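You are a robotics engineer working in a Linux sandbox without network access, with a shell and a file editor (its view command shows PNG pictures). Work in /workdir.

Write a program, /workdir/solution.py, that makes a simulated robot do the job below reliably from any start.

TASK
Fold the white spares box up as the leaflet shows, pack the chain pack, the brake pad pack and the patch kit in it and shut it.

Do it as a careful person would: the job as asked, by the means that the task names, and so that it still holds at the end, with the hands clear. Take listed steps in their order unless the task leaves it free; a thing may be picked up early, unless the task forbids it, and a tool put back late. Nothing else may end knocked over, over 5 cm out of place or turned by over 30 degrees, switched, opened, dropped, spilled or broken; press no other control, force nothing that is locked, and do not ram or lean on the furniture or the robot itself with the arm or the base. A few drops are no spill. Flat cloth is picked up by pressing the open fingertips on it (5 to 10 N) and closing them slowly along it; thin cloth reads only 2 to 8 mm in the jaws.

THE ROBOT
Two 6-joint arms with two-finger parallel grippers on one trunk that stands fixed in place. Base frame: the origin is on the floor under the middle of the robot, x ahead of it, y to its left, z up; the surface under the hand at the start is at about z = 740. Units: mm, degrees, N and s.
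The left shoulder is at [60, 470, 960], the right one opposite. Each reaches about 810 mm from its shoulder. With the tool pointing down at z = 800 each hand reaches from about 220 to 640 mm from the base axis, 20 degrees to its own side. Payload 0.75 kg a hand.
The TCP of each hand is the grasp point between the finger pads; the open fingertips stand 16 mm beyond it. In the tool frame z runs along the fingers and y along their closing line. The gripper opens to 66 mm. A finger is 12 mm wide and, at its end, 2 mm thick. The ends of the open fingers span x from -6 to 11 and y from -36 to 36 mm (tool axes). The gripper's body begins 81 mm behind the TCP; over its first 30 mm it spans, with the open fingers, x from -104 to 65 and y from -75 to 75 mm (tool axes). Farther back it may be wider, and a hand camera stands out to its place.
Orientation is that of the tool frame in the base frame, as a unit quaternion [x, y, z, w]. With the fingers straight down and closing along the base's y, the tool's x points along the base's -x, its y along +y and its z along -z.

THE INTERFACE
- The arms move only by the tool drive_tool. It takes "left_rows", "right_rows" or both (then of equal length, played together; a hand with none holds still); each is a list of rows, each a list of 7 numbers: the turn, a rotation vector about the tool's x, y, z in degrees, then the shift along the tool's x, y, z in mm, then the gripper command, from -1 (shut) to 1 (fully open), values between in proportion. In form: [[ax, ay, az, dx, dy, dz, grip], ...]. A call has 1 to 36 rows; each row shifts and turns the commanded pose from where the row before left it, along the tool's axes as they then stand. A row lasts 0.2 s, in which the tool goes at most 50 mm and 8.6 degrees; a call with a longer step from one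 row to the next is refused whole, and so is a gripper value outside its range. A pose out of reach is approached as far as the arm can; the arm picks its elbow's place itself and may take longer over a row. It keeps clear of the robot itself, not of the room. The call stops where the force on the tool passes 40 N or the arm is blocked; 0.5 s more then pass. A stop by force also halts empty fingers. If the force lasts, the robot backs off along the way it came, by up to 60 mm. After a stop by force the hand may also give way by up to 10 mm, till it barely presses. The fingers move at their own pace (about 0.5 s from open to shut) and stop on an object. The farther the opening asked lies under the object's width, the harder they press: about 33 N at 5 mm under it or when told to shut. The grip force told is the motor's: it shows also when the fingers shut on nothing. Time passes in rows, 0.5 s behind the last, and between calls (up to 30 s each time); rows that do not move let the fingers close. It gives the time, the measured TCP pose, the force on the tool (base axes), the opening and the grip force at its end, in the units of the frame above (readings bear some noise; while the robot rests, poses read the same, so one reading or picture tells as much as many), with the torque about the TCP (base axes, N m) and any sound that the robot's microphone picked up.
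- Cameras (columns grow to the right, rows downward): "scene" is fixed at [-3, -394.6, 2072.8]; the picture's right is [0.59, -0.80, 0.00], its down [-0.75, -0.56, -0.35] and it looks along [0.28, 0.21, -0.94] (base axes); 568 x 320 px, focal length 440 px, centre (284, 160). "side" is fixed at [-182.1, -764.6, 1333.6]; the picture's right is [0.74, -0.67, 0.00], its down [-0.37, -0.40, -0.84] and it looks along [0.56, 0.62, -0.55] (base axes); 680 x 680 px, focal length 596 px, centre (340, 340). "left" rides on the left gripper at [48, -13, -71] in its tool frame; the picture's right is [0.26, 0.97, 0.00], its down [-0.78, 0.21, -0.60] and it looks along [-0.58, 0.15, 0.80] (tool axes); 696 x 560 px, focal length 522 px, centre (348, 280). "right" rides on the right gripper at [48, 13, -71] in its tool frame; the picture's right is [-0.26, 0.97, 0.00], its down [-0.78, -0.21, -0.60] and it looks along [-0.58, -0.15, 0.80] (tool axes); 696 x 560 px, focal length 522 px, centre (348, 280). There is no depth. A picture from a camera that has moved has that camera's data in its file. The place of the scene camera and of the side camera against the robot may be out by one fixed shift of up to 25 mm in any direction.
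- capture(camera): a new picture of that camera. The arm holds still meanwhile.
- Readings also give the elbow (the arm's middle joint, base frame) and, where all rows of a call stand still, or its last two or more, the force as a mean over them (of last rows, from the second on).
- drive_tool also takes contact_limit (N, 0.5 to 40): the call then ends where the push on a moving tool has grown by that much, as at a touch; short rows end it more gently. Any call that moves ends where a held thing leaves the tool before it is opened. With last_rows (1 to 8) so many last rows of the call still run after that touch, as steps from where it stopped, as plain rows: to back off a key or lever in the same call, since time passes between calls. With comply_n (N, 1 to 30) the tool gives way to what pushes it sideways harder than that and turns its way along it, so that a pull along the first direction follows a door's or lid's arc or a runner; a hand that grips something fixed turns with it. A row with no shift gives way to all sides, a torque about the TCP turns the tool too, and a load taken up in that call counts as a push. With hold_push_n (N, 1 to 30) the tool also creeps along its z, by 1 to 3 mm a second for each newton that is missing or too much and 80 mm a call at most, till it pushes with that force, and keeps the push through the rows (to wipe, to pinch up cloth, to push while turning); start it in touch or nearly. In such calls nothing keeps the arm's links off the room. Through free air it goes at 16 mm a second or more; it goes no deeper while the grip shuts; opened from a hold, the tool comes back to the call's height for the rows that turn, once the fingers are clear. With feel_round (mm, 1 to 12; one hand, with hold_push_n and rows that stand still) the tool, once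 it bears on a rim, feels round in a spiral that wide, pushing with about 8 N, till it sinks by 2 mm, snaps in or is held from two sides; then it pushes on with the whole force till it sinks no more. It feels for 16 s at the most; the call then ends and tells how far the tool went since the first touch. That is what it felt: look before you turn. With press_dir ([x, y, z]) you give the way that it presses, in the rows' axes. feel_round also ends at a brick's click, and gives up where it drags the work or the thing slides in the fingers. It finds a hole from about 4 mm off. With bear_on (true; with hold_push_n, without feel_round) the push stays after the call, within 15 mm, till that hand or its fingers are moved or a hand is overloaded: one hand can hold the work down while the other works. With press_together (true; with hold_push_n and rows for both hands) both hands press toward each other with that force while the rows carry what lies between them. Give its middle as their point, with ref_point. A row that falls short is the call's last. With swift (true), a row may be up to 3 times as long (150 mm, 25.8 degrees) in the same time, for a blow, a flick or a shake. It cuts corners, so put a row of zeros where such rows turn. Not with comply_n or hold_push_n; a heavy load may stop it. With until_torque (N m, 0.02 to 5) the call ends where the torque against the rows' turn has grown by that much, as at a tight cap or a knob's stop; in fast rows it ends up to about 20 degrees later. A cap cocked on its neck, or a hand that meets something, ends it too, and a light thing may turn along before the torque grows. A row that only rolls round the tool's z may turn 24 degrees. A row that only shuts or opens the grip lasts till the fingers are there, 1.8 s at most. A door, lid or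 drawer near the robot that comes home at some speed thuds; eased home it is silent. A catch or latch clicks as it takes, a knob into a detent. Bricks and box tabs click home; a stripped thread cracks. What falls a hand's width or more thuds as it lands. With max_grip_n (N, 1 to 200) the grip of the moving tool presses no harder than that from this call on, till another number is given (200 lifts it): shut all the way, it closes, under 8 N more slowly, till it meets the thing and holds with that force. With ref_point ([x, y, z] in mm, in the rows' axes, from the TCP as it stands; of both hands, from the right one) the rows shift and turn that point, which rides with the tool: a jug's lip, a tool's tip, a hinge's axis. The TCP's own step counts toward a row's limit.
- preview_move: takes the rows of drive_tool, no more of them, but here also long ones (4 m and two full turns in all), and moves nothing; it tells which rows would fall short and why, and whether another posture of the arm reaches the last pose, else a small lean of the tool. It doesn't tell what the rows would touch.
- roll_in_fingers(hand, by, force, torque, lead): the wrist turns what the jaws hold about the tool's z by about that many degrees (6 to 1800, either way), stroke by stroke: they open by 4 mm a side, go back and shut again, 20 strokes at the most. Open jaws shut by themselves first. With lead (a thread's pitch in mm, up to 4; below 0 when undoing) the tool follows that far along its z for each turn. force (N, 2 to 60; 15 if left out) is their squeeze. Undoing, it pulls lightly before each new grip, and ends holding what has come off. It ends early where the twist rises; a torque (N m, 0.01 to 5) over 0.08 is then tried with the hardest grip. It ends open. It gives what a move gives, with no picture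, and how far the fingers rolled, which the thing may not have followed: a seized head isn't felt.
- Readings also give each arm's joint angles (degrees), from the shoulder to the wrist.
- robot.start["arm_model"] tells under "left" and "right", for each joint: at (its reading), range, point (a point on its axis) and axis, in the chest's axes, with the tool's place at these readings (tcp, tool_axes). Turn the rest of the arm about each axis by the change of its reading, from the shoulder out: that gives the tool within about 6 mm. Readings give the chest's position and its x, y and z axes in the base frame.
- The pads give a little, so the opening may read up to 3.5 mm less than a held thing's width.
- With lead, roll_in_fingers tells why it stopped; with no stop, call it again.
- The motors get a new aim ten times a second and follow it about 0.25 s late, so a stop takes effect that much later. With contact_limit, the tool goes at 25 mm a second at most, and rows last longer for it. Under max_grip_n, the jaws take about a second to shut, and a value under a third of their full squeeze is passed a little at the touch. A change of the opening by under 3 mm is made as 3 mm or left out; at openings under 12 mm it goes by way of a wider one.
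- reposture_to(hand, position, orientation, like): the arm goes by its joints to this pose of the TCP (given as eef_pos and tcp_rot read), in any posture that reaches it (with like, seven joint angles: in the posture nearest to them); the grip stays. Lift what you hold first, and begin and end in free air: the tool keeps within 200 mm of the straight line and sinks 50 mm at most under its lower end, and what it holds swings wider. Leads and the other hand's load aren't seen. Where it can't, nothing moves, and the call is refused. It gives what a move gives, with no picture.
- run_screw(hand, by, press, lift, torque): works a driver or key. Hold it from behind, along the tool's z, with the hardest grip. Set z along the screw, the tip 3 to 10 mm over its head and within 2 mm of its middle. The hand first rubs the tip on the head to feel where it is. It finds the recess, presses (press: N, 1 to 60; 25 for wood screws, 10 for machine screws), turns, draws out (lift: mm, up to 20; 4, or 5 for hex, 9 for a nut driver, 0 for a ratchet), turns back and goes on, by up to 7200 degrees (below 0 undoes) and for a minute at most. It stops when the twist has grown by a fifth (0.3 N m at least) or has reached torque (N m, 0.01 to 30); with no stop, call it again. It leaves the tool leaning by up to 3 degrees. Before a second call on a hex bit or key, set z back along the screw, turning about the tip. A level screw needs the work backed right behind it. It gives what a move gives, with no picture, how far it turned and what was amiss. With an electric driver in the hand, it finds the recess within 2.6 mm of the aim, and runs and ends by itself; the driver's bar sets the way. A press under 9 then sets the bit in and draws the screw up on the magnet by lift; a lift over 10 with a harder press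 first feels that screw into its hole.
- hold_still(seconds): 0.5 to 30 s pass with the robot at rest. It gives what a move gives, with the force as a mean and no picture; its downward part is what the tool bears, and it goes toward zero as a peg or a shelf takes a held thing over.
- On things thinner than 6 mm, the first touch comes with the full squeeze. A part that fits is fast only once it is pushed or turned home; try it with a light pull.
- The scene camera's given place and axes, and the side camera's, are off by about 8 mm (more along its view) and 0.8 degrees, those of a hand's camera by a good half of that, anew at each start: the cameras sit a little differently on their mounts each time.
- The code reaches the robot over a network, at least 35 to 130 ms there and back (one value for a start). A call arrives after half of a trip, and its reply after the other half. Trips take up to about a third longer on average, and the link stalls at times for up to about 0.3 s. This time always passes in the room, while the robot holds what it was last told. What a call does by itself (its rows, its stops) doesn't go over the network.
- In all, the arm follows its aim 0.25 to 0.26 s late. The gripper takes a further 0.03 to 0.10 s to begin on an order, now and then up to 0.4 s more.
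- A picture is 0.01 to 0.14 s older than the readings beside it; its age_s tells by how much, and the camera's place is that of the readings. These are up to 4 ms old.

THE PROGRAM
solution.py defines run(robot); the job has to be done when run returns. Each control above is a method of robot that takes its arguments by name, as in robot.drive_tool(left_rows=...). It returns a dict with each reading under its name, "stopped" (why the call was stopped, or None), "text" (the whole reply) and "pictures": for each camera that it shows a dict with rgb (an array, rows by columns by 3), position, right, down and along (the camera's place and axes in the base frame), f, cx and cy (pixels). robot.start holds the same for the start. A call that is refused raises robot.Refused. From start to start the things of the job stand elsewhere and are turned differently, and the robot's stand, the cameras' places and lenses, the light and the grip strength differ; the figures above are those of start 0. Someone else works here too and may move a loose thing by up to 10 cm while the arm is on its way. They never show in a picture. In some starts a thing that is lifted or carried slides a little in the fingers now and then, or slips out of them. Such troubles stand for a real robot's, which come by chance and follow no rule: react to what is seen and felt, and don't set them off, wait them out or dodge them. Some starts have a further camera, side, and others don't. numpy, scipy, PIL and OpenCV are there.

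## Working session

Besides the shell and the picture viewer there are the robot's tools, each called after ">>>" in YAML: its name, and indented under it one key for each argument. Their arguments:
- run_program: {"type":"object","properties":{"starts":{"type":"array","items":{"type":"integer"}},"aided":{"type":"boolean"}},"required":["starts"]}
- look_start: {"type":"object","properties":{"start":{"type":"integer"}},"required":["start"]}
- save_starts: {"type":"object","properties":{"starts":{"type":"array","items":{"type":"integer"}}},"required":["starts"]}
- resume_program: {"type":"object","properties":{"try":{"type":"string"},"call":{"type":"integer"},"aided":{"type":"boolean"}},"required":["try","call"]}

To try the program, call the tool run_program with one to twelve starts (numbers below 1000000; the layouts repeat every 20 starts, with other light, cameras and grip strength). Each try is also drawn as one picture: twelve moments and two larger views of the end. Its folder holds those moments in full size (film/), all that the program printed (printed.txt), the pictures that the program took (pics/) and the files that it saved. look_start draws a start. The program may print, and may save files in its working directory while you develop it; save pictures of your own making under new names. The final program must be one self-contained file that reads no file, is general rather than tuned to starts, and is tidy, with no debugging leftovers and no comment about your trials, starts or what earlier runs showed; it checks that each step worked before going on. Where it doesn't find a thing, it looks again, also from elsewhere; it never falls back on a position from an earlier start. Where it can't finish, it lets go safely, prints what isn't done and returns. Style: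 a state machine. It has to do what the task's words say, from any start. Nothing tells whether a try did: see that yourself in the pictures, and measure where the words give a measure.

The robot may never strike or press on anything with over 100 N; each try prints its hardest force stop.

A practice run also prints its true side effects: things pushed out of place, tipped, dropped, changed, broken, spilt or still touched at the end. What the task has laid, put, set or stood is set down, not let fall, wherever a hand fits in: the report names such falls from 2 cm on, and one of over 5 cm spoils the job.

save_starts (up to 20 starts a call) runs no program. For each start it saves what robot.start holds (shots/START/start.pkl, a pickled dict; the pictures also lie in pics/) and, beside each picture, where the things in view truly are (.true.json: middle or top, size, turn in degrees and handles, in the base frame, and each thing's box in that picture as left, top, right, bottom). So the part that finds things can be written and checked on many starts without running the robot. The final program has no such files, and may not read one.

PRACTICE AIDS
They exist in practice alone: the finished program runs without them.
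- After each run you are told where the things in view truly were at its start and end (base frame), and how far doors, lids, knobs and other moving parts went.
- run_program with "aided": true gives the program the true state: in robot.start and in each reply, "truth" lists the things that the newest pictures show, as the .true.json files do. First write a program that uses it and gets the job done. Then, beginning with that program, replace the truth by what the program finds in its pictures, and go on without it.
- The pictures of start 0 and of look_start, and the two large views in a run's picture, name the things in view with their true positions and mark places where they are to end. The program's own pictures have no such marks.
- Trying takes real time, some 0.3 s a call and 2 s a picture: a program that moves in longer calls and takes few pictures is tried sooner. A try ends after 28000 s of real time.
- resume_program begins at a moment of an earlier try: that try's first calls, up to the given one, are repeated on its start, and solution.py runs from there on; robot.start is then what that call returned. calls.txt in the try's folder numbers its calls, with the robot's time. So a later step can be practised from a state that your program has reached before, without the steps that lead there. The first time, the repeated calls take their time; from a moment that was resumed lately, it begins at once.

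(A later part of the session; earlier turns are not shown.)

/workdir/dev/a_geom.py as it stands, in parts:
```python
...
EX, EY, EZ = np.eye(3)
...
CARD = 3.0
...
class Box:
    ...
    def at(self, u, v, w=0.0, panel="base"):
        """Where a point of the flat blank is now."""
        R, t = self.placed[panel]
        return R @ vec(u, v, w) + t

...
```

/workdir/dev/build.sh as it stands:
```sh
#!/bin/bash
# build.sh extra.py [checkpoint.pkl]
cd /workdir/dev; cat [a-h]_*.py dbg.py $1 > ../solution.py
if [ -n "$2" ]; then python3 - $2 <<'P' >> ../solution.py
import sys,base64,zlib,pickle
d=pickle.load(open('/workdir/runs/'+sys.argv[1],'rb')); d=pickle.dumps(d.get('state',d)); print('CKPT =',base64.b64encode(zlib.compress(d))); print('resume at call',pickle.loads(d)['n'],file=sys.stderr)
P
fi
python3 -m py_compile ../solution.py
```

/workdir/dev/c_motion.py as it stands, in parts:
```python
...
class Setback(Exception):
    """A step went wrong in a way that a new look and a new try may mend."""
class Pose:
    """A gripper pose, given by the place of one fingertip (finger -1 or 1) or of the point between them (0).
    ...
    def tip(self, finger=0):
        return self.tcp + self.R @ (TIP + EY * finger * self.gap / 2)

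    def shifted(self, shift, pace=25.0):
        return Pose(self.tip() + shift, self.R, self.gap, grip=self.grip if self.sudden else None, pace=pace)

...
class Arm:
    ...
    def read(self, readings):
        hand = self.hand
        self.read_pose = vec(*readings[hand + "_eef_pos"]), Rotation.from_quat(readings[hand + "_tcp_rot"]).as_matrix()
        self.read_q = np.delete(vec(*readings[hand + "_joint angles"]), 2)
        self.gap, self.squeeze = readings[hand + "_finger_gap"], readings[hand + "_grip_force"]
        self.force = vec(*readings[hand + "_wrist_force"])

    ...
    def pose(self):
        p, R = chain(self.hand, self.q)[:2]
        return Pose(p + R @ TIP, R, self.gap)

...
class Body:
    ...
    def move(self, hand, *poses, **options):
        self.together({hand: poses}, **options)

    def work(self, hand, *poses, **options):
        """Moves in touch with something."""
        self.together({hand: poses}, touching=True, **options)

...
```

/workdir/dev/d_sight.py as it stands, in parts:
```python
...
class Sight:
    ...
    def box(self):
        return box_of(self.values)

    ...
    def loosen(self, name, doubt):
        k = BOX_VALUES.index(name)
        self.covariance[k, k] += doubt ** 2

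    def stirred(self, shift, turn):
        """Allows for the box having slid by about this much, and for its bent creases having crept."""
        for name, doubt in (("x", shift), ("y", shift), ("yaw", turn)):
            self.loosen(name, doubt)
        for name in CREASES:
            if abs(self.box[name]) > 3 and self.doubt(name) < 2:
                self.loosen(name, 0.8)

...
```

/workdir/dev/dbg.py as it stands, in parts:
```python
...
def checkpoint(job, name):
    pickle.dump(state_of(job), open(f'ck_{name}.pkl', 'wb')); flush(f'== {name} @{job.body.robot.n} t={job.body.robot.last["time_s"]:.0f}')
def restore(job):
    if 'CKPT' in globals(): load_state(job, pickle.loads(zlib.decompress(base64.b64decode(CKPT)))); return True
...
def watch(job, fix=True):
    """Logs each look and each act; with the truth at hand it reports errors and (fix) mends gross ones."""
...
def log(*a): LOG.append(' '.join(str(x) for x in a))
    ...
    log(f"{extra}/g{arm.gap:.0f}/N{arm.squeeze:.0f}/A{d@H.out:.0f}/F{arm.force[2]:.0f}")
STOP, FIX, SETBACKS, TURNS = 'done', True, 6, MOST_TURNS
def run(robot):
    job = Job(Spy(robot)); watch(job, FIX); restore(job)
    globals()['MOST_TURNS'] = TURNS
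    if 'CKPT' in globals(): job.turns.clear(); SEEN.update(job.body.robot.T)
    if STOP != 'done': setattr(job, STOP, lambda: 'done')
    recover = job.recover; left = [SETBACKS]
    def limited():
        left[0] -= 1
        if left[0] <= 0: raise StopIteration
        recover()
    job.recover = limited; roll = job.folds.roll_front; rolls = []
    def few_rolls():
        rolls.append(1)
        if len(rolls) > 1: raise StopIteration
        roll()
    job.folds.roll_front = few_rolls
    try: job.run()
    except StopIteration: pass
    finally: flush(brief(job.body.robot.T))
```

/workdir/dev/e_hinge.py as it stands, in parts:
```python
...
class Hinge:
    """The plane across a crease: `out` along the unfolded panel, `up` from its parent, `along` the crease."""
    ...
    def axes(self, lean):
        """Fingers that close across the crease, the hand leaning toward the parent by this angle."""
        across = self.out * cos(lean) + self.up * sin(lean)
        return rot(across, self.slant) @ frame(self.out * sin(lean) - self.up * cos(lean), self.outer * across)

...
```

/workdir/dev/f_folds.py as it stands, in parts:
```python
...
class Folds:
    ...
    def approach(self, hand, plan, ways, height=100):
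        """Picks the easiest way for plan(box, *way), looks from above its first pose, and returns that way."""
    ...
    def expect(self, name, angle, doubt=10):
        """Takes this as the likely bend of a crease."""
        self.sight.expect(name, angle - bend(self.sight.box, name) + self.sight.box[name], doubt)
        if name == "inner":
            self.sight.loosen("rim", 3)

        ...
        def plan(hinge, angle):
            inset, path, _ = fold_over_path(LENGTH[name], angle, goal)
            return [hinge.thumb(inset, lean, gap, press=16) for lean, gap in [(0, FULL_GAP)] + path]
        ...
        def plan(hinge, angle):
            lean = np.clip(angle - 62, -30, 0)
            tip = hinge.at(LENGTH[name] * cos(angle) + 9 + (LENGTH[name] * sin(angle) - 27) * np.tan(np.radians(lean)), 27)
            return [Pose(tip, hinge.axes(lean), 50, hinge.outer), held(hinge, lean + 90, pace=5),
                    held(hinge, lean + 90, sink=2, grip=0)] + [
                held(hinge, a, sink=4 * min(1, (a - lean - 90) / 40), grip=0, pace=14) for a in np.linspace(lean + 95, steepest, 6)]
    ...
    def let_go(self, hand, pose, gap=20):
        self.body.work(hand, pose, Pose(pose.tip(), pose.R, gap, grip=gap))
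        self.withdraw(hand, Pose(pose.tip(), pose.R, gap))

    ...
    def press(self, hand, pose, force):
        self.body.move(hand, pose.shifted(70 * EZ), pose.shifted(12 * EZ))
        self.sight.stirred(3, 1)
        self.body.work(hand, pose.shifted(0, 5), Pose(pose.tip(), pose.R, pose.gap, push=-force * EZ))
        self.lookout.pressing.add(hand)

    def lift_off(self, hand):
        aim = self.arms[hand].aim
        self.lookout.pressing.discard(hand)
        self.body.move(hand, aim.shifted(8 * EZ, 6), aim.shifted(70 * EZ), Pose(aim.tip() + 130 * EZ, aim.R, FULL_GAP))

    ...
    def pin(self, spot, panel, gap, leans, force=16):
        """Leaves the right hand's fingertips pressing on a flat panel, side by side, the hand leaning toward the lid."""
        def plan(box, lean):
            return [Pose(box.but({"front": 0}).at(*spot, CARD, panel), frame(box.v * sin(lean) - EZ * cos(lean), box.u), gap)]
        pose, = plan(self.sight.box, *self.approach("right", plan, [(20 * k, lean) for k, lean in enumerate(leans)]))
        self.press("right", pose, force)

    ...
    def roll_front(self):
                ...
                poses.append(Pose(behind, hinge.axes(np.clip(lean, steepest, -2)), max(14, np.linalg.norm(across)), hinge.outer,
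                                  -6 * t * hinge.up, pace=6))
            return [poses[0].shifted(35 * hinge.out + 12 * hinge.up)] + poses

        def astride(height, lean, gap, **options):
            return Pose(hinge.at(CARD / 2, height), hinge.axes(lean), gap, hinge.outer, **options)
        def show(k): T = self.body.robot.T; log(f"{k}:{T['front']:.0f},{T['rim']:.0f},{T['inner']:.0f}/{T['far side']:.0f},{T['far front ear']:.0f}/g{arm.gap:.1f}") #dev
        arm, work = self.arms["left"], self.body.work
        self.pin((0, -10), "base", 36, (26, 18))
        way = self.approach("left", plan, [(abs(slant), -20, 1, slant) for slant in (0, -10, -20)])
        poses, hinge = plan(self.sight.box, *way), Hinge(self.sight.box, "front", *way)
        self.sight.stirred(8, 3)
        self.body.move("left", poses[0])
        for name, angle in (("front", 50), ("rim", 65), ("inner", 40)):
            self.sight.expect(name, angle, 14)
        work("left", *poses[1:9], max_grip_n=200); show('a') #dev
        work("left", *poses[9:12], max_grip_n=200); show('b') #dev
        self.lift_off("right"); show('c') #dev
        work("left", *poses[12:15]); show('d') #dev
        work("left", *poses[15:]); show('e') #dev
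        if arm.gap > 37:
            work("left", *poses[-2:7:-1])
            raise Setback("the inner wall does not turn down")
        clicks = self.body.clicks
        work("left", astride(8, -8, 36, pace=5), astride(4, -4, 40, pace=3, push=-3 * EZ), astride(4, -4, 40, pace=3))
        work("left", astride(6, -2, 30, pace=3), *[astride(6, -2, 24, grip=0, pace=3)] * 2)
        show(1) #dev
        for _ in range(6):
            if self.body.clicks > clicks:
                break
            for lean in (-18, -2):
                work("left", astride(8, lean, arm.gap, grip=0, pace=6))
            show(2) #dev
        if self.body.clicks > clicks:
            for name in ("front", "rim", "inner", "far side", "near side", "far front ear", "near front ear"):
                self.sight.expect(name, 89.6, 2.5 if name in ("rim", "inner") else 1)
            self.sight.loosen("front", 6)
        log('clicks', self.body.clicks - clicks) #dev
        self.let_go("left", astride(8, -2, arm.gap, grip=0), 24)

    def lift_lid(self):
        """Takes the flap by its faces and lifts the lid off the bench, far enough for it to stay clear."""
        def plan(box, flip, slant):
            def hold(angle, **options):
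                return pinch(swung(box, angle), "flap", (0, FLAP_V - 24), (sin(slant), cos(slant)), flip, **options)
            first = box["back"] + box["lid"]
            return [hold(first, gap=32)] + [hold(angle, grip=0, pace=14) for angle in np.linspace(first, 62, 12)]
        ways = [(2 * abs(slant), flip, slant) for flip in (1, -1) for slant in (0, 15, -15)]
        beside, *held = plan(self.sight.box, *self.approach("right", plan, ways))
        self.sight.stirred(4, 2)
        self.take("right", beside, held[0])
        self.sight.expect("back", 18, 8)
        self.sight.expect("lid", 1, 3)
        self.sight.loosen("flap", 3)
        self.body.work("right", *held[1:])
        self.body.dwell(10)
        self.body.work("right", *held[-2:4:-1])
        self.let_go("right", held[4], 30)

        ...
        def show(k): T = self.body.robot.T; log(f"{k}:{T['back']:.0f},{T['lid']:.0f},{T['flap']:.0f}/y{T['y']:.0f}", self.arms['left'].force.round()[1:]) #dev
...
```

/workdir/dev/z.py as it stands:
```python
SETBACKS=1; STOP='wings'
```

```bash
cd /workdir/dev; python3 - <<'E'
import re
s=open('f_folds.py').read()
old=s[s.index("        self.pin((0, -10), \"base\", 36, (26, 18))\n        way = self.approach(\"left\", plan, [(abs(slant), -20"):s.index("    def lift_lid(self):")]
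new='''        self.pin((0, -10), "base", 36, (26, 18))
        way = self.approach("left", plan, [(abs(slant), -20, 1, slant) for slant in (0, -10, -20)])
        poses, hinge = plan(self.sight.box, *way), Hinge(self.sight.box, "front", *way)
        self.sight.stirred(8, 3)
        self.body.move("left", poses[0])
        for name, angle in (("front", 50), ("rim", 65), ("inner", 40)):
            self.sight.expect(name, angle, 14)
        work("left", *poses[1:12], max_grip_n=200)
        show('b') #dev
        further_back = self.arms["right"].aim.shifted(-84 * self.sight.box.v)
        self.lift_off("right")
        self.press("right", Pose(further_back.tip(), further_back.R, 20), 14)
        work("left", *poses[12:])
        show('e') #dev
        if arm.gap > 37:
            work("left", *poses[-2:7:-1])
            raise Setback("the inner wall does not turn down")
        clicks = self.body.clicks
        work("left", astride(8, -8, 36, pace=5), astride(4, -4, 40, pace=3, push=-3 * EZ), astride(4, -4, 40, pace=3))
        work("left", astride(6, -2, 30, pace=3), *[astride(6, -2, 24, grip=0, pace=3)] * 2)
        show(1) #dev
        for _ in range(6):
            if self.body.clicks > clicks:
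                break
            for lean in (-18, -2):
                work("left", astride(8, lean, arm.gap, grip=0, pace=6))
                show(lean) #dev
        if self.body.clicks > clicks:
            for name in ("front", "rim", "inner", "far side", "near side", "far front ear", "near front ear"):
                self.sight.expect(name, 89.6, 2.5 if name in ("rim", "inner") else 1)
            self.sight.loosen("front", 6)
        log('clicks', self.body.clicks - clicks) #dev
        self.let_go("left", astride(8, -2, arm.gap, grip=0), 24)
        self.lift_off("right")

'''
s=s.replace(old,new)
open('f_folds.py','w').write(s)
E
cat d_sight.py; ./build.sh z.py 071_start1/ck_front.pkl; ls ../runs | tail -3
```

```text
# ---------------------------------------------------------------- keeping track of the box

SAFE = BENCH + 115              # fingertips at this height pass over everything but the raised lid


class Sight:
    """What is believed of the box, of the arms' joint offsets and of the fixed cameras' errors."""

    def __init__(self, body):
        self.body = body
        doubts = np.r_[500, 500, 0.5, 0.05, 0.05, 180, np.full(len(CREASES), 0.1),
                       np.tile(vec(0.6, 1.0, 1.0, 2.5, 2.5, 2.5), 2), np.tile(vec(15, 15, 18, 0.8, 0.8, 0.8), 2)]
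        self.values, self.covariance = np.zeros(len(doubts)), np.diag(doubts ** 2)
        self.values[:3] = 400, -200, BENCH
        self.mounts = dict(MOUNT)
        self.last_q = {hand: arm.read_q for hand, arm in body.arms.items()}

    @property
    def box(self):
        return box_of(self.values)

    def doubt(self, name):
        k = [BOX_VALUES.index(value) for value in creases_of(name)]
        return np.sqrt(self.covariance[np.ix_(k, k)].sum())

    def doubtful(self):
        return [name for name in CREASES if self.doubt(name) > 3 and name != "rim"]

    def headroom(self):
        """A height at which fingertips pass over the box."""
        return max(SAFE, place(self.box, EDGE_PANEL, EDGE_FLAT)[:, 2].max() + 45)

    def expect(self, name, value, doubt):
        """Forgets what was known of a value of the box in favour of this guess."""
        k = BOX_VALUES.index(name)
        self.covariance[k], self.covariance[:, k] = 0, 0
        self.values[k], self.covariance[k, k] = value, doubt ** 2

    def loosen(self, name, doubt):
        k = BOX_VALUES.index(name)
        self.covariance[k, k] += doubt ** 2

    def stirred(self, shift, turn):
        """Allows for the box having slid by about this much, and for its bent creases having crept."""
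        for name, doubt in (("x", shift), ("y", shift), ("yaw", turn)):
            self.loosen(name, doubt)
        for name in CREASES:
            if abs(self.box[name]) > 3 and self.doubt(name) < 2:
                self.loosen(name, 0.8)

    def learn_mount(self, hand):
        picture = self.body.robot.capture(camera=hand)["pictures"][hand]
        mount, share = find_mount(hand, picture, self.body.arms[hand].gap)
        if share > 0.6:
            self.mounts[hand] = mount
        return share > 0.6

    def view(self, camera):
        """A new picture, posed as believed, with the robot masked out."""
        picture = self.body.robot.capture(camera=camera)["pictures"][camera]
        if camera in HANDS:
            arm = self.body.arms[camera]
            p, R = chain(camera, arm.q)[:2]
            turn, place_in_tool = self.mounts[camera]
            view = View(picture, R @ turn, p + R @ place_in_tool, p, (0.4, 0.15))
            view.basis = jacobian(camera, arm.q)
            self.drift(camera)
        else:
            error = self.values[OF_CAMERA[camera]]
            axes = np.column_stack([picture[key] for key in ("right", "down", "along")])
            view = View(picture, from_rotvec(error[3:]) @ axes, picture["position"] + error[:3], doubt=(0.3, 0.02))
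            view.basis = np.eye(6)
        view.camera = camera
        for hand, arm in self.body.arms.items():
            p, R = chain(hand, arm.q)[:2]
            parts = gripper_parts(hand, arm.gap)
            if hand == camera:
                view.hide([part @ R.T + p for part in parts[:4]], 8)
            else:
                view.hide([part @ R.T + p for part in parts] + arm_parts(hand, arm.q), 10 if camera in HANDS else 4)
        return view

    def drift(self, hand):
        """The offsets change a little with the posture."""
        q = self.body.arms[hand].read_q
        k = np.arange(len(self.values))[OF_CAMERA[hand]]
        self.covariance[k, k] += (min(1.0, abs(q - self.last_q[hand]).max() / 40) * vec(0.05, 0.1, 0.1, 0.3, 0.3, 0.3)) ** 2
        self.last_q[hand] = q

    def best_fit(self, views):
        """Fits the views from several starts: places on the bench first, then angles of each doubtful crease."""
        def fitted(start, reaches=(12, 6, 3)):
            return Fit(self.values, self.covariance, views, start, reaches)

        def better(best, fits):
            return max([best] + fits, key=lambda fit: fit.merit)
        best = better(fitted(self.values), [fitted(self.values, (24, 12, 6, 3))])
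        for view in views:
            own = OF_CAMERA[view.camera]
            astray = np.sqrt(np.diag(view.basis @ self.covariance[own, own] @ view.basis.T))
            shift = np.hypot(max(self.doubt("x"), self.doubt("y")), astray[:3].max() + 3 * astray[3:].max())
            if best.share < 0.85 or best.count < 25 or shift > 20:
                reach, turn = min(200, 6 + 3 * shift), min(180, 2 + 3 * np.hypot(self.doubt("yaw"), astray[5]))
                view.correct(np.zeros(6))
                start = self.values.copy()
                start[[0, 1, 5]] += search_bench(self.box, view, reach, turn, np.clip(reach / 12, 2.5, 12))
                best = better(best, [fitted(start), fitted(start, (24, 12, 6, 3))])
        for name in self.doubtful() * (1 if best.share > 0.8 else 2):
            k = BOX_VALUES.index(name)
            angles = self.values[k] + self.doubt(name) * np.linspace(-3, 3, 1 + 2 * int(np.ceil(self.doubt(name) / 3)))
            starts = [np.r_[best.values[:k], angle, best.values[k + 1:]] for angle in angles if -8 < angle < 125]
            best = better(best, [fitted(start, (8, 4, 3)) for start in starts])
        return better(best, [fitted(best.values, (6, 3))])

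    def look(self, *cameras, least=40):
        """Updates the belief from new pictures. True if they bear it out, False if they don't, None if they show too little."""
        fit = self.best_fit([self.view(camera) for camera in cameras])
        self.fit = fit #dev
        if fit.count < least or fit.share < 0.68:
            return False if fit.sought >= 30 and fit.share < 0.5 else None
        unseen = [(name, self.box[name], self.doubt(name)) for name in self.doubtful() if not fit.bears_out(name)]
        self.values, self.covariance = fit.values, fit.covariance
        for guess in unseen:
            self.expect(*guess)
        for hand, arm in self.body.arms.items():
            arm.recalibrate(self.values[OF_CAMERA[hand]])
        return True


def viewpoint(hand, target, heading, tilt, distance):
    """An open hand whose camera looks at a target along a heading, past the fingertips."""
    turn, place_in_tool = MOUNT[hand]
    R = frame(heading * sin(tilt) - EZ * cos(tilt), np.cross(EZ, heading))
    return Pose(target + R @ (TIP - place_in_tool - distance * turn @ unit((0, -0.2, 1))), R, FULL_GAP)


class Lookout:
    """Takes the hands' cameras to where they show the box."""

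    def __init__(self, body, sight):
        self.body, self.sight, self.arms = body, sight, body.arms
        self.pressing = set()

    def go(self, hand, poses):
        """Goes to the first of these poses that is within easy reach."""
        pose = next((pose for pose in poses if self.arms[hand].strain([pose]) < 40), None)
        if pose is None:
            return False
        aim = self.arms[hand].aim
        if np.linalg.norm(pose.tip() - aim.tip()) > 30 or abs(pose.R - aim.R).max() > 0.15 or aim.grip < FULL_GAP:
            self.body.travel(hand, pose, self.sight.headroom() if hand == "right" else SAFE)
        return True

    def stand_by(self, hand):
        """Takes a hand out of the other's way, to where it watches the box from the front or from behind."""
        middle = np.clip(self.sight.box.origin, (320, -300, BENCH + 20), (430, -100, BENCH + 20))
        if hand == "left":
            self.go(hand, [viewpoint(hand, middle - 60 * EY, -EY, 32, 560)])
        else:
            self.go(hand, [viewpoint(hand, middle, EY, 15, distance) for distance in (430, 400)])

    def survey(self):
        """Finds the blank, and learns from it where the hands and their cameras truly are."""
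        sight = self.sight
        for hand in HANDS:
            self.body.anchor(hand)
        found = sight.look("scene")
        for hand in HANDS:
            if not sight.learn_mount(hand):
                self.stand_by(hand)
                sight.learn_mount(hand)
        for hand in HANDS:
            if not found:
                self.stand_by(hand)
                found = sight.look("scene")
        if not found and not sight.look("right"):
            raise Setback("the blank is not to be seen")
        sight.look("right")
        self.stand_by("right")
        sight.look("right")
        for u, v, spin in ((0, 190, 0), (-40, 200, 70), (0, 200, -60)):
            tip = sight.box.at(u, v, 150)
            if self.go("left", [Pose(tip, leaning("left", tip, tilt, spin), FULL_GAP) for tilt in (22, 32)]):
                sight.look("left")
        self.stand_by("left")
        for u, v, spin in ((20, 60, 90), (20, -120, -80), (-40, 0, 0)):
            tip = sight.box.at(u, v, 170)
            if self.go("right", [Pose(tip, rot(EZ, spin) @ DOWN, FULL_GAP), Pose(tip, leaning("right", tip, 25), FULL_GAP)]):
                sight.look("right")

    def inspect(self):
        """Looks, from further sides if need be, until the box's place and the angles of its creases are known."""
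        sight, misses = self.sight, 0
        if "left" not in self.pressing:
            self.stand_by("left")
        for heading in (None, 45, 135, 90, 0, 180):
            if heading is not None:
                panel = (sight.doubtful() + ["base"])[0] if not misses else "base"
                target = middle_of(sight.box, panel)
                distance = 300 + 50 * (panel == "base") + max(0, sight.headroom() - target[2] - 130)
                if not self.go("right", [viewpoint("right", target, rot(EZ, heading) @ EX, tilt, distance) for tilt in (12, 0, 25)]):
                    continue
            seen = sight.look(*(hand for hand in HANDS if hand not in self.pressing), *["scene"] * (misses > 0))
            if seen and not sight.doubtful():
                return
            misses = 0 if seen else misses + 1
            if misses:
                sight.stirred(12 * misses ** 2, 3 * misses ** 2)
            for name in CREASES if misses == 2 else ():
                if sight.box[name] > 3 and name != "rim":
                    sight.loosen(name, 8)
        if misses:
            raise Setback("the box is not to be made out")
        for name in sight.doubtful():
            sight.expect(name, sight.box[name], 2)
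069_start1
070_start1
071_start1resume at call 406
```

>>> resume_program:
  try: "071"
  call: 406
  aided: true

```text
refused: try: one of 060_start0, 061_start0, 062_start0, 063_start0, 064_start2, 065_start2, 066_start2, 067_start2, 068_start1, 069_start1, 070_start1, 071_start1
```

>>> resume_program:
  try: "071_start1"
  call: 406
  aided: true

```text
start 1: the program ran to its end; ended at 1023 s after 42 calls; force stops 0; side effects: none; picture: runs/072_start1/film.png
truly, at the start (base frame, mm): white spares box middle [431.0, -94.0, 741.0], turned 152.0 degrees; chain pack middle [488.0, 261.0, 759.0], turned -96.0 degrees; white spares box inside top [430.0, -96.0, 743.0], turned 152.0 degrees; brake pad pack middle [400.0, 273.0, 758.0], turned -99.0 degrees; patch kit middle [316.0, 284.0, 758.0], turned -103.0 degrees; white spares box right side middle [322.0, -37.0, 741.0], turned to 0.0 degrees (shut 90.0, open 0.0); spares board middle [400.0, 273.0, 744.0], turned -97.0 degrees; white spares box right back ear middle [272.0, -132.0, 741.0], turned to 0.0 degrees (shut 90.0, open 0.0); white spares box right front ear middle [372.0, 58.0, 741.0], turned to -0.0 degrees (shut 90.0, open 0.0); white spares box back wall middle [380.0, -190.0, 741.0], turned to -0.0 degrees (shut 90.0, open 0.0); white spares box front wall middle [481.0, 2.0, 741.0], turned to -0.0 degrees (shut 90.0, open 0.0); white spares box right lid wing middle [231.0, -231.0, 741.0], turned to 0.0 degrees (shut 90.0, open 0.0); white spares box wall top middle [495.0, 28.0, 741.0], turned to -0.0 degrees (shut 90.0, open 0.0); white spares box inner wall middle [509.0, 54.0, 741.0], turned to -0.0 degrees (shut 90.0, open 0.0); white spares box lid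 middle [332.0, -281.0, 741.0], turned to -0.0 degrees (shut 90.0, open 0.0); white spares box left side middle [540.0, -152.0, 741.0], turned to 0.0 degrees (shut 90.0, open 0.0)
truly, at the end (base frame, mm): white spares box middle [350.0, -144.0, 742.0], turned 179.0 degrees; chain pack middle [488.0, 261.0, 759.0], turned -96.0 degrees; white spares box inside top [350.0, -145.0, 743.0], turned 179.0 degrees; brake pad pack middle [400.0, 273.0, 758.0], turned -99.0 degrees; patch kit middle [316.0, 284.0, 758.0], turned -103.0 degrees; white spares box right back ear middle [281.0, -219.0, 768.0], turned to 93.3 degrees (shut 90.0, open 0.0); white spares box left back ear middle [416.0, -222.0, 768.0], turned to 92.7 degrees (shut 90.0, open 0.0); white spares box back wall middle [348.0, -252.0, 742.0], turned to -0.0 degrees (shut 90.0, open 0.0); white spares box right side middle [254.0, -142.0, 768.0], turned to 90.1 degrees (shut 90.0, open 0.0); white spares box left side middle [446.0, -146.0, 768.0], turned to 90.1 degrees (shut 90.0, open 0.0); white spares box lid middle [346.0, -355.0, 741.0], turned to -0.0 degrees (shut 90.0, open 0.0); white spares box inner wall middle [352.0, -58.0, 795.0], turned to 34.9 degrees (shut 90.0, open 0.0); white spares box right lid wing middle [233.0, -356.0, 742.0], turned to 0.4 degrees (shut 90.0, open 0.0); white spares box left lid wing middle [458.0, -361.0, 742.0], turned to 0.1 degrees (shut 90.0, open 0.0); white spares box right front ear middle [285.0, -64.0, 768.0], turned to 89.0 degrees (shut 90.0, open 0.0); white spares box left front ear middle [419.0, -66.0, 768.0], turned to 89.0 degrees (shut 90.0, open 0.0)
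truly, parts that move: white spares box right side turns from 90 (shut) to 0 (open) degrees: 0 at the start, 0 to 90.1 on the way, 90.1 at the end; white spares box right back ear turns from 90 (shut) to 0 (open) degrees: 0 at the start, 0 to 94 on the way, 93.3 at the end; white spares box right front ear turns from 90 (shut) to 0 (open) degrees: -0 at the start, -0 to 90.8 on the way, 89 at the end; white spares box back wall turns from 90 (shut) to 0 (open) degrees: -0 at the start, -0.3 to 1.4 on the way, -0 at the end; white spares box front wall turns from 90 (shut) to 0 (open) degrees: -0 at the start, -0.2 to 88.9 on the way, 51.2 at the end; white spares box right lid wing turns from 90 (shut) to 0 (open) degrees: 0 at the start, 0 to 0.4 on the way, 0.4 at the end; white spares box wall top turns from 90 (shut) to 0 (open) degrees: -0 at the start, -0 to 132.9 on the way, 77.6 at the end; white spares box inner wall turns from 90 (shut) to 0 (open) degrees: -0 at the start, -0 to 66.3 on the way, 34.9 at the end
412 carry  > x=346 y=-144 yaw=-3 |
445 roll_  > NS=90 front=51 inner=35 | b:79,87,23/90,90/g49.4 (slip) e:89,97,54/90,90/g28.9 1:89,97,63/90,90/g20.6 -18:89,96,65/90,90/g19.8 -2:89,96,65/90,90/g18.8 -18:89,95,65/90,90/g18.1 -2:89,95,65/90,90/g16.9 -18:89,95,66/90,90/g16.3 -2:89,95,66/90,90/g15.3 -18:89,94,66/90,90/g14.8 -2:89,95,66/90,90/g13.9 -18:89,95,66/90,90/g13.7 -2:89,95,65/90,90/g13.3 -18:89,95,65/90,90/g13.3 -2:89,96,64/90,90/g13.3 clicks 0
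x=350 y=-144 yaw=-1 NS=90 NBE=93 NFE=89 front=51 rim=78 inner=35 FS=90 FBE=93 FFE=89
```

```bash
cd /workdir/dev; ls ../runs/072_start1 ../runs/072_start1/film ../runs/072_start1/pics | head -80; tail -45 ../runs/072_start1/calls.txt | cut -c1-150; grep -n "def roll" -A48 old_f_folds_c7.py.txt
```

```text
../runs/072_start1:
calls.txt
film
film.png
look_408.pkl
look_415.pkl
look_417.pkl
look_421.pkl
look_448.pkl
pics
printed.txt
solution.py

../runs/072_start1/film:
00_734s.png
01_773s.png
02_773s.png
03_813s.png
04_857s.png
05_857s.png
06_903s.png
07_903s.png
08_951s.png
09_1001s.png
10_1001s.png
11_1023s.png

../runs/072_start1/pics:
462_right.json
462_right.png
464_right.json
464_right.png
471_left.json
471_left.png
472_right.json
472_right.png
474_right.json
474_right.png
478_left.json
478_left.png
505_left.json
505_left.png
506_right.json
506_right.png
404 940.5 s drive_tool
405 940.6 s capture
406 940.7 s capture
407 944.8 s drive_tool
408 944.9 s capture
409 947.1 s drive_tool
410 948.1 s drive_tool
411 951.3 s drive_tool
412 953.1 s drive_tool
413 955.2 s drive_tool
414 955.3 s capture
415 955.4 s capture
416 958.4 s drive_tool
417 958.5 s capture
418 960.4 s drive_tool
419 962.2 s drive_tool
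420 967.1 s drive_tool
421 967.2 s capture
422 968.9 s drive_tool
423 974.0 s drive_tool
424 976.5 s drive_tool
425 978.7 s drive_tool
426 980.5 s drive_tool
427 983.6 s drive_tool
428 985.0 s drive_tool
429 987.0 s drive_tool
430 988.5 s drive_tool
431 990.3 s drive_tool
432 992.1 s drive_tool
433 993.9 s drive_tool
434 995.9 s drive_tool
435 997.9 s drive_tool
436 999.7 s drive_tool
437 1001.5 s drive_tool
438 1003.3 s drive_tool
439 1005.1 s drive_tool
440 1007.0 s drive_tool
441 1008.8 s drive_tool
442 1010.6 s drive_tool
443 1011.8 s drive_tool
444 1013.6 s drive_tool
445 1016.0 s drive_tool
446 1022.3 s drive_tool
447 1022.4 s capture
448 1022.5 s capture
238:    def roll_front(self):
239-        """The left hand pushes the front wall up, turns the inner wall down over the ears and squeezes its tabs home."""
240-        def plan(box, along, flip, slant):
241-            hinge, steepest = Hinge(box, "front", along, flip), -46
242-            poses = [Pose(box.but({"front": angle}).at(along, HALF_V + 34, 0, "front"), hinge.axes(steepest), FULL_GAP,
243-                          hinge.outer, -3 * hinge.out * (angle > 70), pace=12) for angle in np.linspace(box["front"] - 14, 84, 8)]
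244-            for t in np.linspace(0, 1, 10):
245-                turned = bend(box, "inner") + (155 - bend(box, "inner")) * t + 40 * t * (1 - t)
246-                rim = box["rim"] + (90 - box["rim"]) * t
247-                rolled = box.but({"front": 81 + 7 * t ** 2, "rim": rim, "inner": turned - rim})
248-                behind = rolled.at(along, HALF_V + 30 - 16 * t, 0, "front")
249-                across = behind - rolled.at(along, HALF_V + WALL + RIM + 40 + 5 * t, 0, "inner")
250-                hinge.slant, lean = slant * t, np.degrees(np.arctan2(across @ hinge.up, across @ hinge.out))
251-                poses.append(Pose(behind, hinge.axes(np.clip(lean, steepest, -2)), max(14, np.linalg.norm(across)), hinge.outer,
252-                                  -2 * hinge.out - 6 * t * hinge.up, pace=6))
253-            return [poses[0].shifted(35 * hinge.out + 12 * hinge.up)] + poses
254-        ways = [(abs(slant), -20, 1, slant) for slant in (0, -10, -20)]
255-        way = self.approach("left", plan, ways)
256-        poses = plan(self.sight.box, *way)
257-        self.sight.stirred(5, 2)
258-        self.body.move("left", poses[0])
259-        def show(k): T = self.body.robot.T; log('\n', k, brief(T), f'g{self.arms["left"].gap:.1f} N{self.arms["left"].squeeze:.0f}', self.arms['left'].force, self.arms['right'].force, self.sight.box.R.T @ (self.arms['left'].pose().tip(0) - vec(T['x'], T['y'], 740)), self.body.heard) #dev
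260-        self.body.work("left", *poses[1:9], max_grip_n=200)
261-        self.body.work("left", *poses[9:13])
262-        self.body.work("left", *poses[13:])
263-        show(0); self.body.robot.capture(camera='right') #dev
264-        box = self.sight.box
265-        def astride(height, lean, gap, **options):
266-            hinge = Hinge(box, "front", *way)
267-            return Pose(hinge.at(CARD / 2, height), hinge.axes(lean), gap, hinge.outer, **options)
268-        self.body.work("left", astride(8, -8, 36, pace=5), astride(4, -4, 40, pace=3, push=-3 * EZ), astride(4, -4, 40, pace=3))
269-        show(1) #dev
270-        self.body.work("left", astride(6, -2, 30, pace=3), astride(6, -2, 24, grip=0, pace=3), astride(6, -2, 24, grip=0, pace=3))
271-        show(2) #dev
272-        for k in range(3):
273-            for lean in (-18, -2):
274-                self.body.work("left", astride(8, lean, self.arms["left"].gap, grip=0, pace=6))
275-                show(lean) #dev
276-            if self.body.heard: break
277-        self.body.robot.capture(camera='right') #dev
278-        self.let_go("left", astride(8, -2, 10, grip=0), 24)
279-
280-    def lift_lid(self):
281-        """A finger goes under the flap and lifts the lid far enough for the hand to get behind it."""
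282-        def plan(box, flip, slant):
283-            hinge, bent = Hinge(box, "back", 0, flip, slant), box.but({"flap": max(50, box["flap"] + 20)})
284-            first = box["back"] + box["lid"]
285-            points = [(box.at(0, FLAP_V - 62, 14, "lid"), 25), (box.at(0, FLAP_V - 48, 4, "lid"), 6)] + [
286-                (bent.but({"back": angle / 2, "lid": angle / 2}).at(0, FLAP_V - 14, 0, "flap"), 10) for angle in np.linspace(first, 70, 9)]
```

View /workdir/runs/072_start1/film.png

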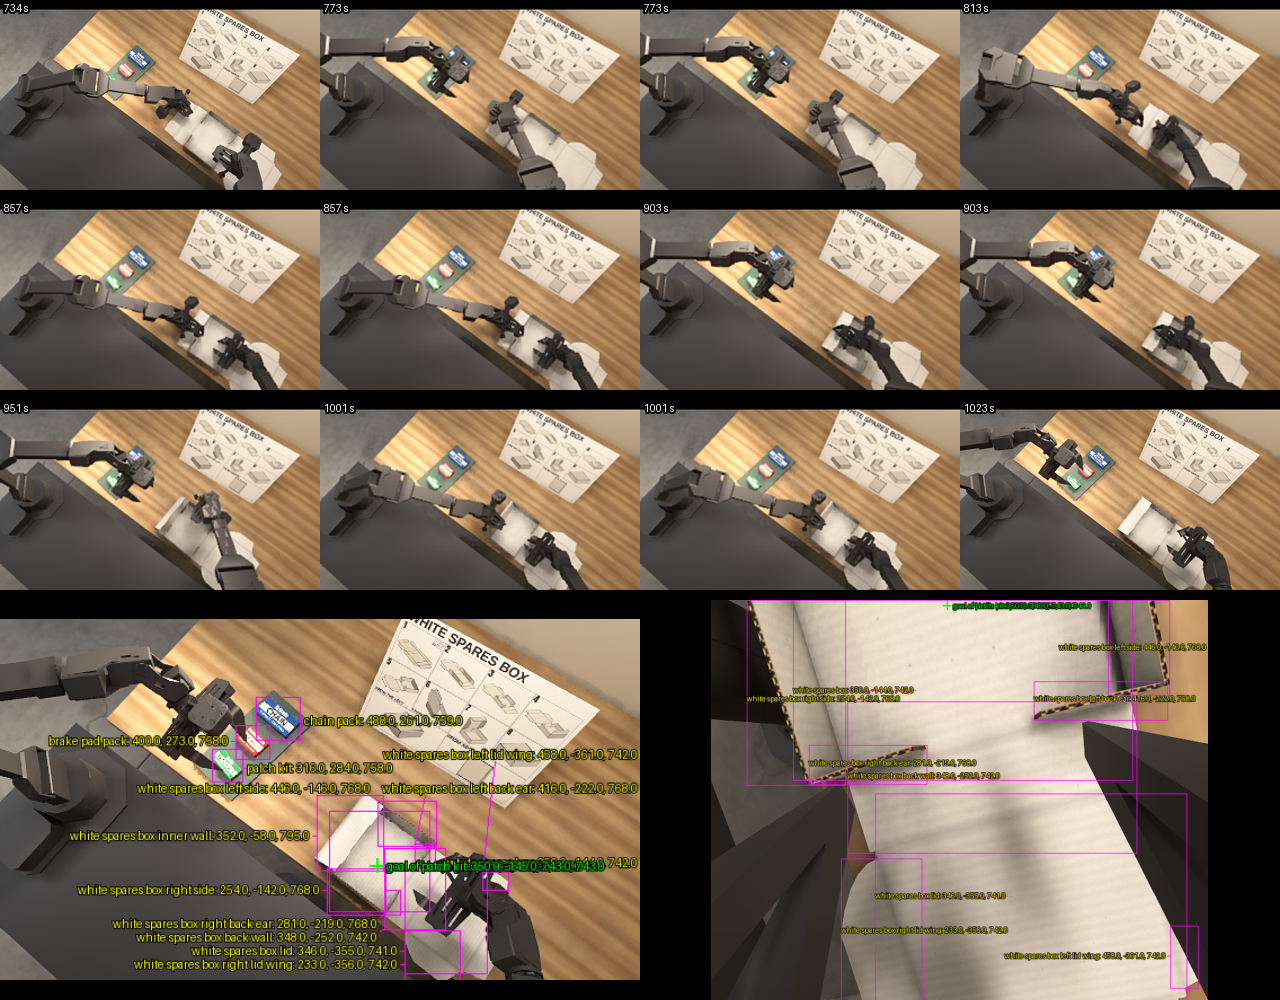

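```bash
cd /workdir/dev; python3 - <<'E'
s=open('f_folds.py').read()
old=s[s.index("        def astride(height, lean, gap, **options):"):s.index("    def lift_lid(self):")]
new='''        self.pin((0, -10), "base", 36, (26, 18))
        way = self.approach("left", plan, [(abs(slant), -20, 1, slant) for slant in (0, -10, -20)])
        poses = plan(self.sight.box, *way)
        self.sight.stirred(8, 3)
        self.body.move("left", poses[0])
        for name, angle in (("front", 50), ("rim", 65), ("inner", 40)):
            self.sight.expect(name, angle, 14)
        self.body.work("left", *poses[1:12], max_grip_n=200)
        show(self, 'b') #dev
        further_back = self.arms["right"].aim.shifted(-84 * self.sight.box.v)
        self.lift_off("right")
        self.press("right", Pose(further_back.tip(), further_back.R, 20), 14)
        self.body.work("left", *poses[12:])
        show(self, 'e') #dev
        if self.arms["left"].gap > 37:
            self.body.work("left", *poses[-2:7:-1])
            raise Setback("the inner wall does not turn down")
        checkpoint(JOB[0], 'turned') #dev
        self.lock_tabs(way)

    def lock_tabs(self, way):
        """With one finger on the floor behind the inner wall's edge, squeezes and lifts that edge until the tabs drop in."""
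        arm, work, hinge = self.arms["left"], self.body.work, Hinge(self.sight.box, "front", *way)

        def astride(height, lean, gap, **options):
            return Pose(hinge.at(CARD / 2, height), hinge.axes(lean), gap, hinge.outer, **options)
        clicks = self.body.clicks
        work("left", astride(10, -4, 38, pace=5), astride(3, 0, 41, pace=3), astride(2, 0, 41, push=-12 * EZ), astride(2, 0, 41, push=-12 * EZ))
        show(self, 'd') #dev
        work("left", astride(2, 0, 32, pace=3, push=-6 * EZ), *[astride(2, 0, 24, grip=0, pace=3, push=-3 * EZ)] * 2)
        show(self, 1) #dev
        for _ in range(2):
            if self.body.clicks > clicks:
                break
            for lean in (-14, 0):
                work("left", astride(3, lean, arm.gap, grip=0, pace=6))
                show(self, lean) #dev
        if self.body.clicks > clicks:
            for name in ("front", "rim", "inner", "far side", "near side", "far front ear", "near front ear"):
                self.sight.expect(name, 89.6, 2.5 if name in ("rim", "inner") else 1)
            self.sight.loosen("front", 6)
        log('clicks', self.body.clicks - clicks) #dev
        self.let_go("left", astride(6, -2, arm.gap, grip=0), 24)
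        self.lift_off("right")

'''
s=s.replace(old,new)
open('f_folds.py','w').write(s)
d=open('dbg.py').read()
d=d.replace("STOP, FIX, SETBACKS","""def show(self, k):
    T = self.body.robot.T; arm = self.arms['left']; P = arm.pose(); H = Hinge(self.sight.box, 'front'); a, b = (P.tip(f) - H.origin for f in (1, -1))
    lean = np.degrees(np.arctan2(P.R[:, 2] @ H.out, -P.R[:, 2] @ H.up))
    log(f"\\n {k}: {T['front']:.0f},{T['rim']:.0f},{T['inner']:.0f}/{T['far side']:.0f},{T['far front ear']:.0f} g{arm.gap:.1f} N{arm.squeeze:.0f} o{a@H.out:.1f},{a@H.up:.1f} i{b@H.out:.1f},{b@H.up:.1f} L{lean:.0f} F{arm.force[1]:.0f},{arm.force[2]:.0f} y{T['y']:.0f} c{self.body.clicks}")
JOB = []
def begin(job): pass
STOP, FIX, SETBACKS""")
d=d.replace("watch(job, FIX); restore(job)","watch(job, FIX); restore(job); JOB.append(job)").replace("    try: job.run()","    try:\n        if not begin(job): job.run()")
open('dbg.py','w').write(d)
E
./build.sh z.py 071_start1/ck_front.pkl
```

```text
resume at call 406
```

>>> resume_program:
  try: "071_start1"
  call: 406
  aided: true

```text
start 1: the program ran to its end; ended at 1030 s after 44 calls; force stops 0; side effects: none; picture: runs/073_start1/film.png
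truly, at the start (base frame, mm): white spares box middle [431.0, -94.0, 741.0], turned 152.0 degrees; chain pack middle [488.0, 261.0, 759.0], turned -96.0 degrees; white spares box inside top [430.0, -96.0, 743.0], turned 152.0 degrees; brake pad pack middle [400.0, 273.0, 758.0], turned -99.0 degrees; patch kit middle [316.0, 284.0, 758.0], turned -103.0 degrees; white spares box right side middle [322.0, -37.0, 741.0], turned to 0.0 degrees (shut 90.0, open 0.0); spares board middle [400.0, 273.0, 744.0], turned -97.0 degrees; white spares box right back ear middle [272.0, -132.0, 741.0], turned to 0.0 degrees (shut 90.0, open 0.0); white spares box right front ear middle [372.0, 58.0, 741.0], turned to -0.0 degrees (shut 90.0, open 0.0); white spares box back wall middle [380.0, -190.0, 741.0], turned to -0.0 degrees (shut 90.0, open 0.0); white spares box front wall middle [481.0, 2.0, 741.0], turned to -0.0 degrees (shut 90.0, open 0.0); white spares box right lid wing middle [231.0, -231.0, 741.0], turned to 0.0 degrees (shut 90.0, open 0.0); white spares box wall top middle [495.0, 28.0, 741.0], turned to -0.0 degrees (shut 90.0, open 0.0); white spares box inner wall middle [509.0, 54.0, 741.0], turned to -0.0 degrees (shut 90.0, open 0.0); white spares box lid middle [332.0, -281.0, 741.0], turned to -0.0 degrees (shut 90.0, open 0.0); white spares box left side middle [540.0, -152.0, 741.0], turned to 0.0 degrees (shut 90.0, open 0.0)
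truly, at the end (base frame, mm): white spares box middle [351.0, -148.0, 742.0], turned 178.0 degrees; chain pack middle [488.0, 261.0, 759.0], turned -96.0 degrees; white spares box inside top [351.0, -149.0, 743.0], turned 178.0 degrees; brake pad pack middle [400.0, 273.0, 758.0], turned -99.0 degrees; patch kit middle [316.0, 284.0, 758.0], turned -103.0 degrees; white spares box lid middle [342.0, -359.0, 742.0], turned to -0.1 degrees (shut 90.0, open 0.0); white spares box right back ear middle [281.0, -221.0, 768.0], turned to 93.3 degrees (shut 90.0, open 0.0); white spares box right lid wing middle [230.0, -357.0, 742.0], turned to 0.4 degrees (shut 90.0, open 0.0); white spares box lid flap middle [338.0, -457.0, 742.0], turned to 0.2 degrees (shut 90.0, open 0.0); white spares box back wall middle [347.0, -256.0, 742.0], turned to 0.1 degrees (shut 90.0, open 0.0); white spares box left back ear middle [415.0, -227.0, 768.0], turned to 92.7 degrees (shut 90.0, open 0.0); spares board middle [400.0, 273.0, 744.0], turned -97.0 degrees; white spares box left lid wing middle [455.0, -367.0, 742.0], turned to 0.4 degrees (shut 90.0, open 0.0); white spares box right side middle [255.0, -144.0, 768.0], turned to 90.1 degrees (shut 90.0, open 0.0); white spares box wall top middle [355.0, -69.0, 795.0], turned to 83.0 degrees (shut 90.0, open 0.0); white spares box left side middle [448.0, -152.0, 768.0], turned to 90.1 degrees (shut 90.0, open 0.0)
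truly, parts that move: white spares box right side turns from 90 (shut) to 0 (open) degrees: 0 at the start, 0 to 90.1 on the way, 90.1 at the end; white spares box right back ear turns from 90 (shut) to 0 (open) degrees: 0 at the start, 0 to 93.3 on the way, 93.3 at the end; white spares box right front ear turns from 90 (shut) to 0 (open) degrees: -0 at the start, -0 to 90.1 on the way, 89.6 at the end; white spares box back wall turns from 90 (shut) to 0 (open) degrees: -0 at the start, -5 to 3.4 on the way, 0.1 at the end; white spares box front wall turns from 90 (shut) to 0 (open) degrees: -0 at the start, -0 to 89.7 on the way, 89.5 at the end; white spares box right lid wing turns from 90 (shut) to 0 (open) degrees: 0 at the start, 0 to 0.4 on the way, 0.4 at the end; white spares box wall top turns from 90 (shut) to 0 (open) degrees: -0 at the start, -0 to 97.2 on the way, 83 at the end; white spares box inner wall turns from 90 (shut) to 0 (open) degrees: -0 at the start, -0 to 108.1 on the way, 96.2 at the end
412 carry  > x=345 y=-143 yaw=-2 |
== turned @428 t=985 
 b: 79,86,24/90,90 g49.4 N6 o7.5,28.4 i-37.9,47.8 L-23 F11,6 y-143 c0 (slip) 
 e: 89,97,57/90,90 g27.3 N3 o1.9,16.9 i-25.4,18.1 L-3 F9,-0 y-144 c0
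437 roll_  > x=351 y=-148 NS=90 front=90 rim=83 inner=96 |||| 
 d: 88,96,47/90,90 g42.1 N0 o0.3,2.8 i-41.8,3.3 L-1 F9,4 y-148 c0 
 1: 89,84,81/90,90 g21.4 N23 o-2.8,6.4 i-24.2,6.8 L-1 F-12,-3 y-148 c0 
 -14: 90,70,107/90,90 g14.1 N26 o-2.3,2.2 i-16.0,5.6 L-14 F-14,-9 y-147 c0 
 0: 90,70,107/90,90 g11.5 N24 o-5.4,18.9 i-16.9,19.2 L-2 F10,1 y-150 c0 
 -14: 90,71,108/90,90 g13.7 N26 o2.5,0.6 i-10.8,3.7 L-14 F-10,-10 y-142 c0 
 0: 90,81,98/90,90 g10.9 N20 o-5.5,19.3 i-16.4,19.6 L-2 F11,1 y-151 c2 clicks 2
== wings @449 t=1027
== done @449 t=1027
The box is folded, packed and shut.
x=351 y=-148 yaw=-2 NS=90 NBE=93 NFE=90 front=90 rim=83 inner=96 FS=90 FBE=93 FFE=90
```

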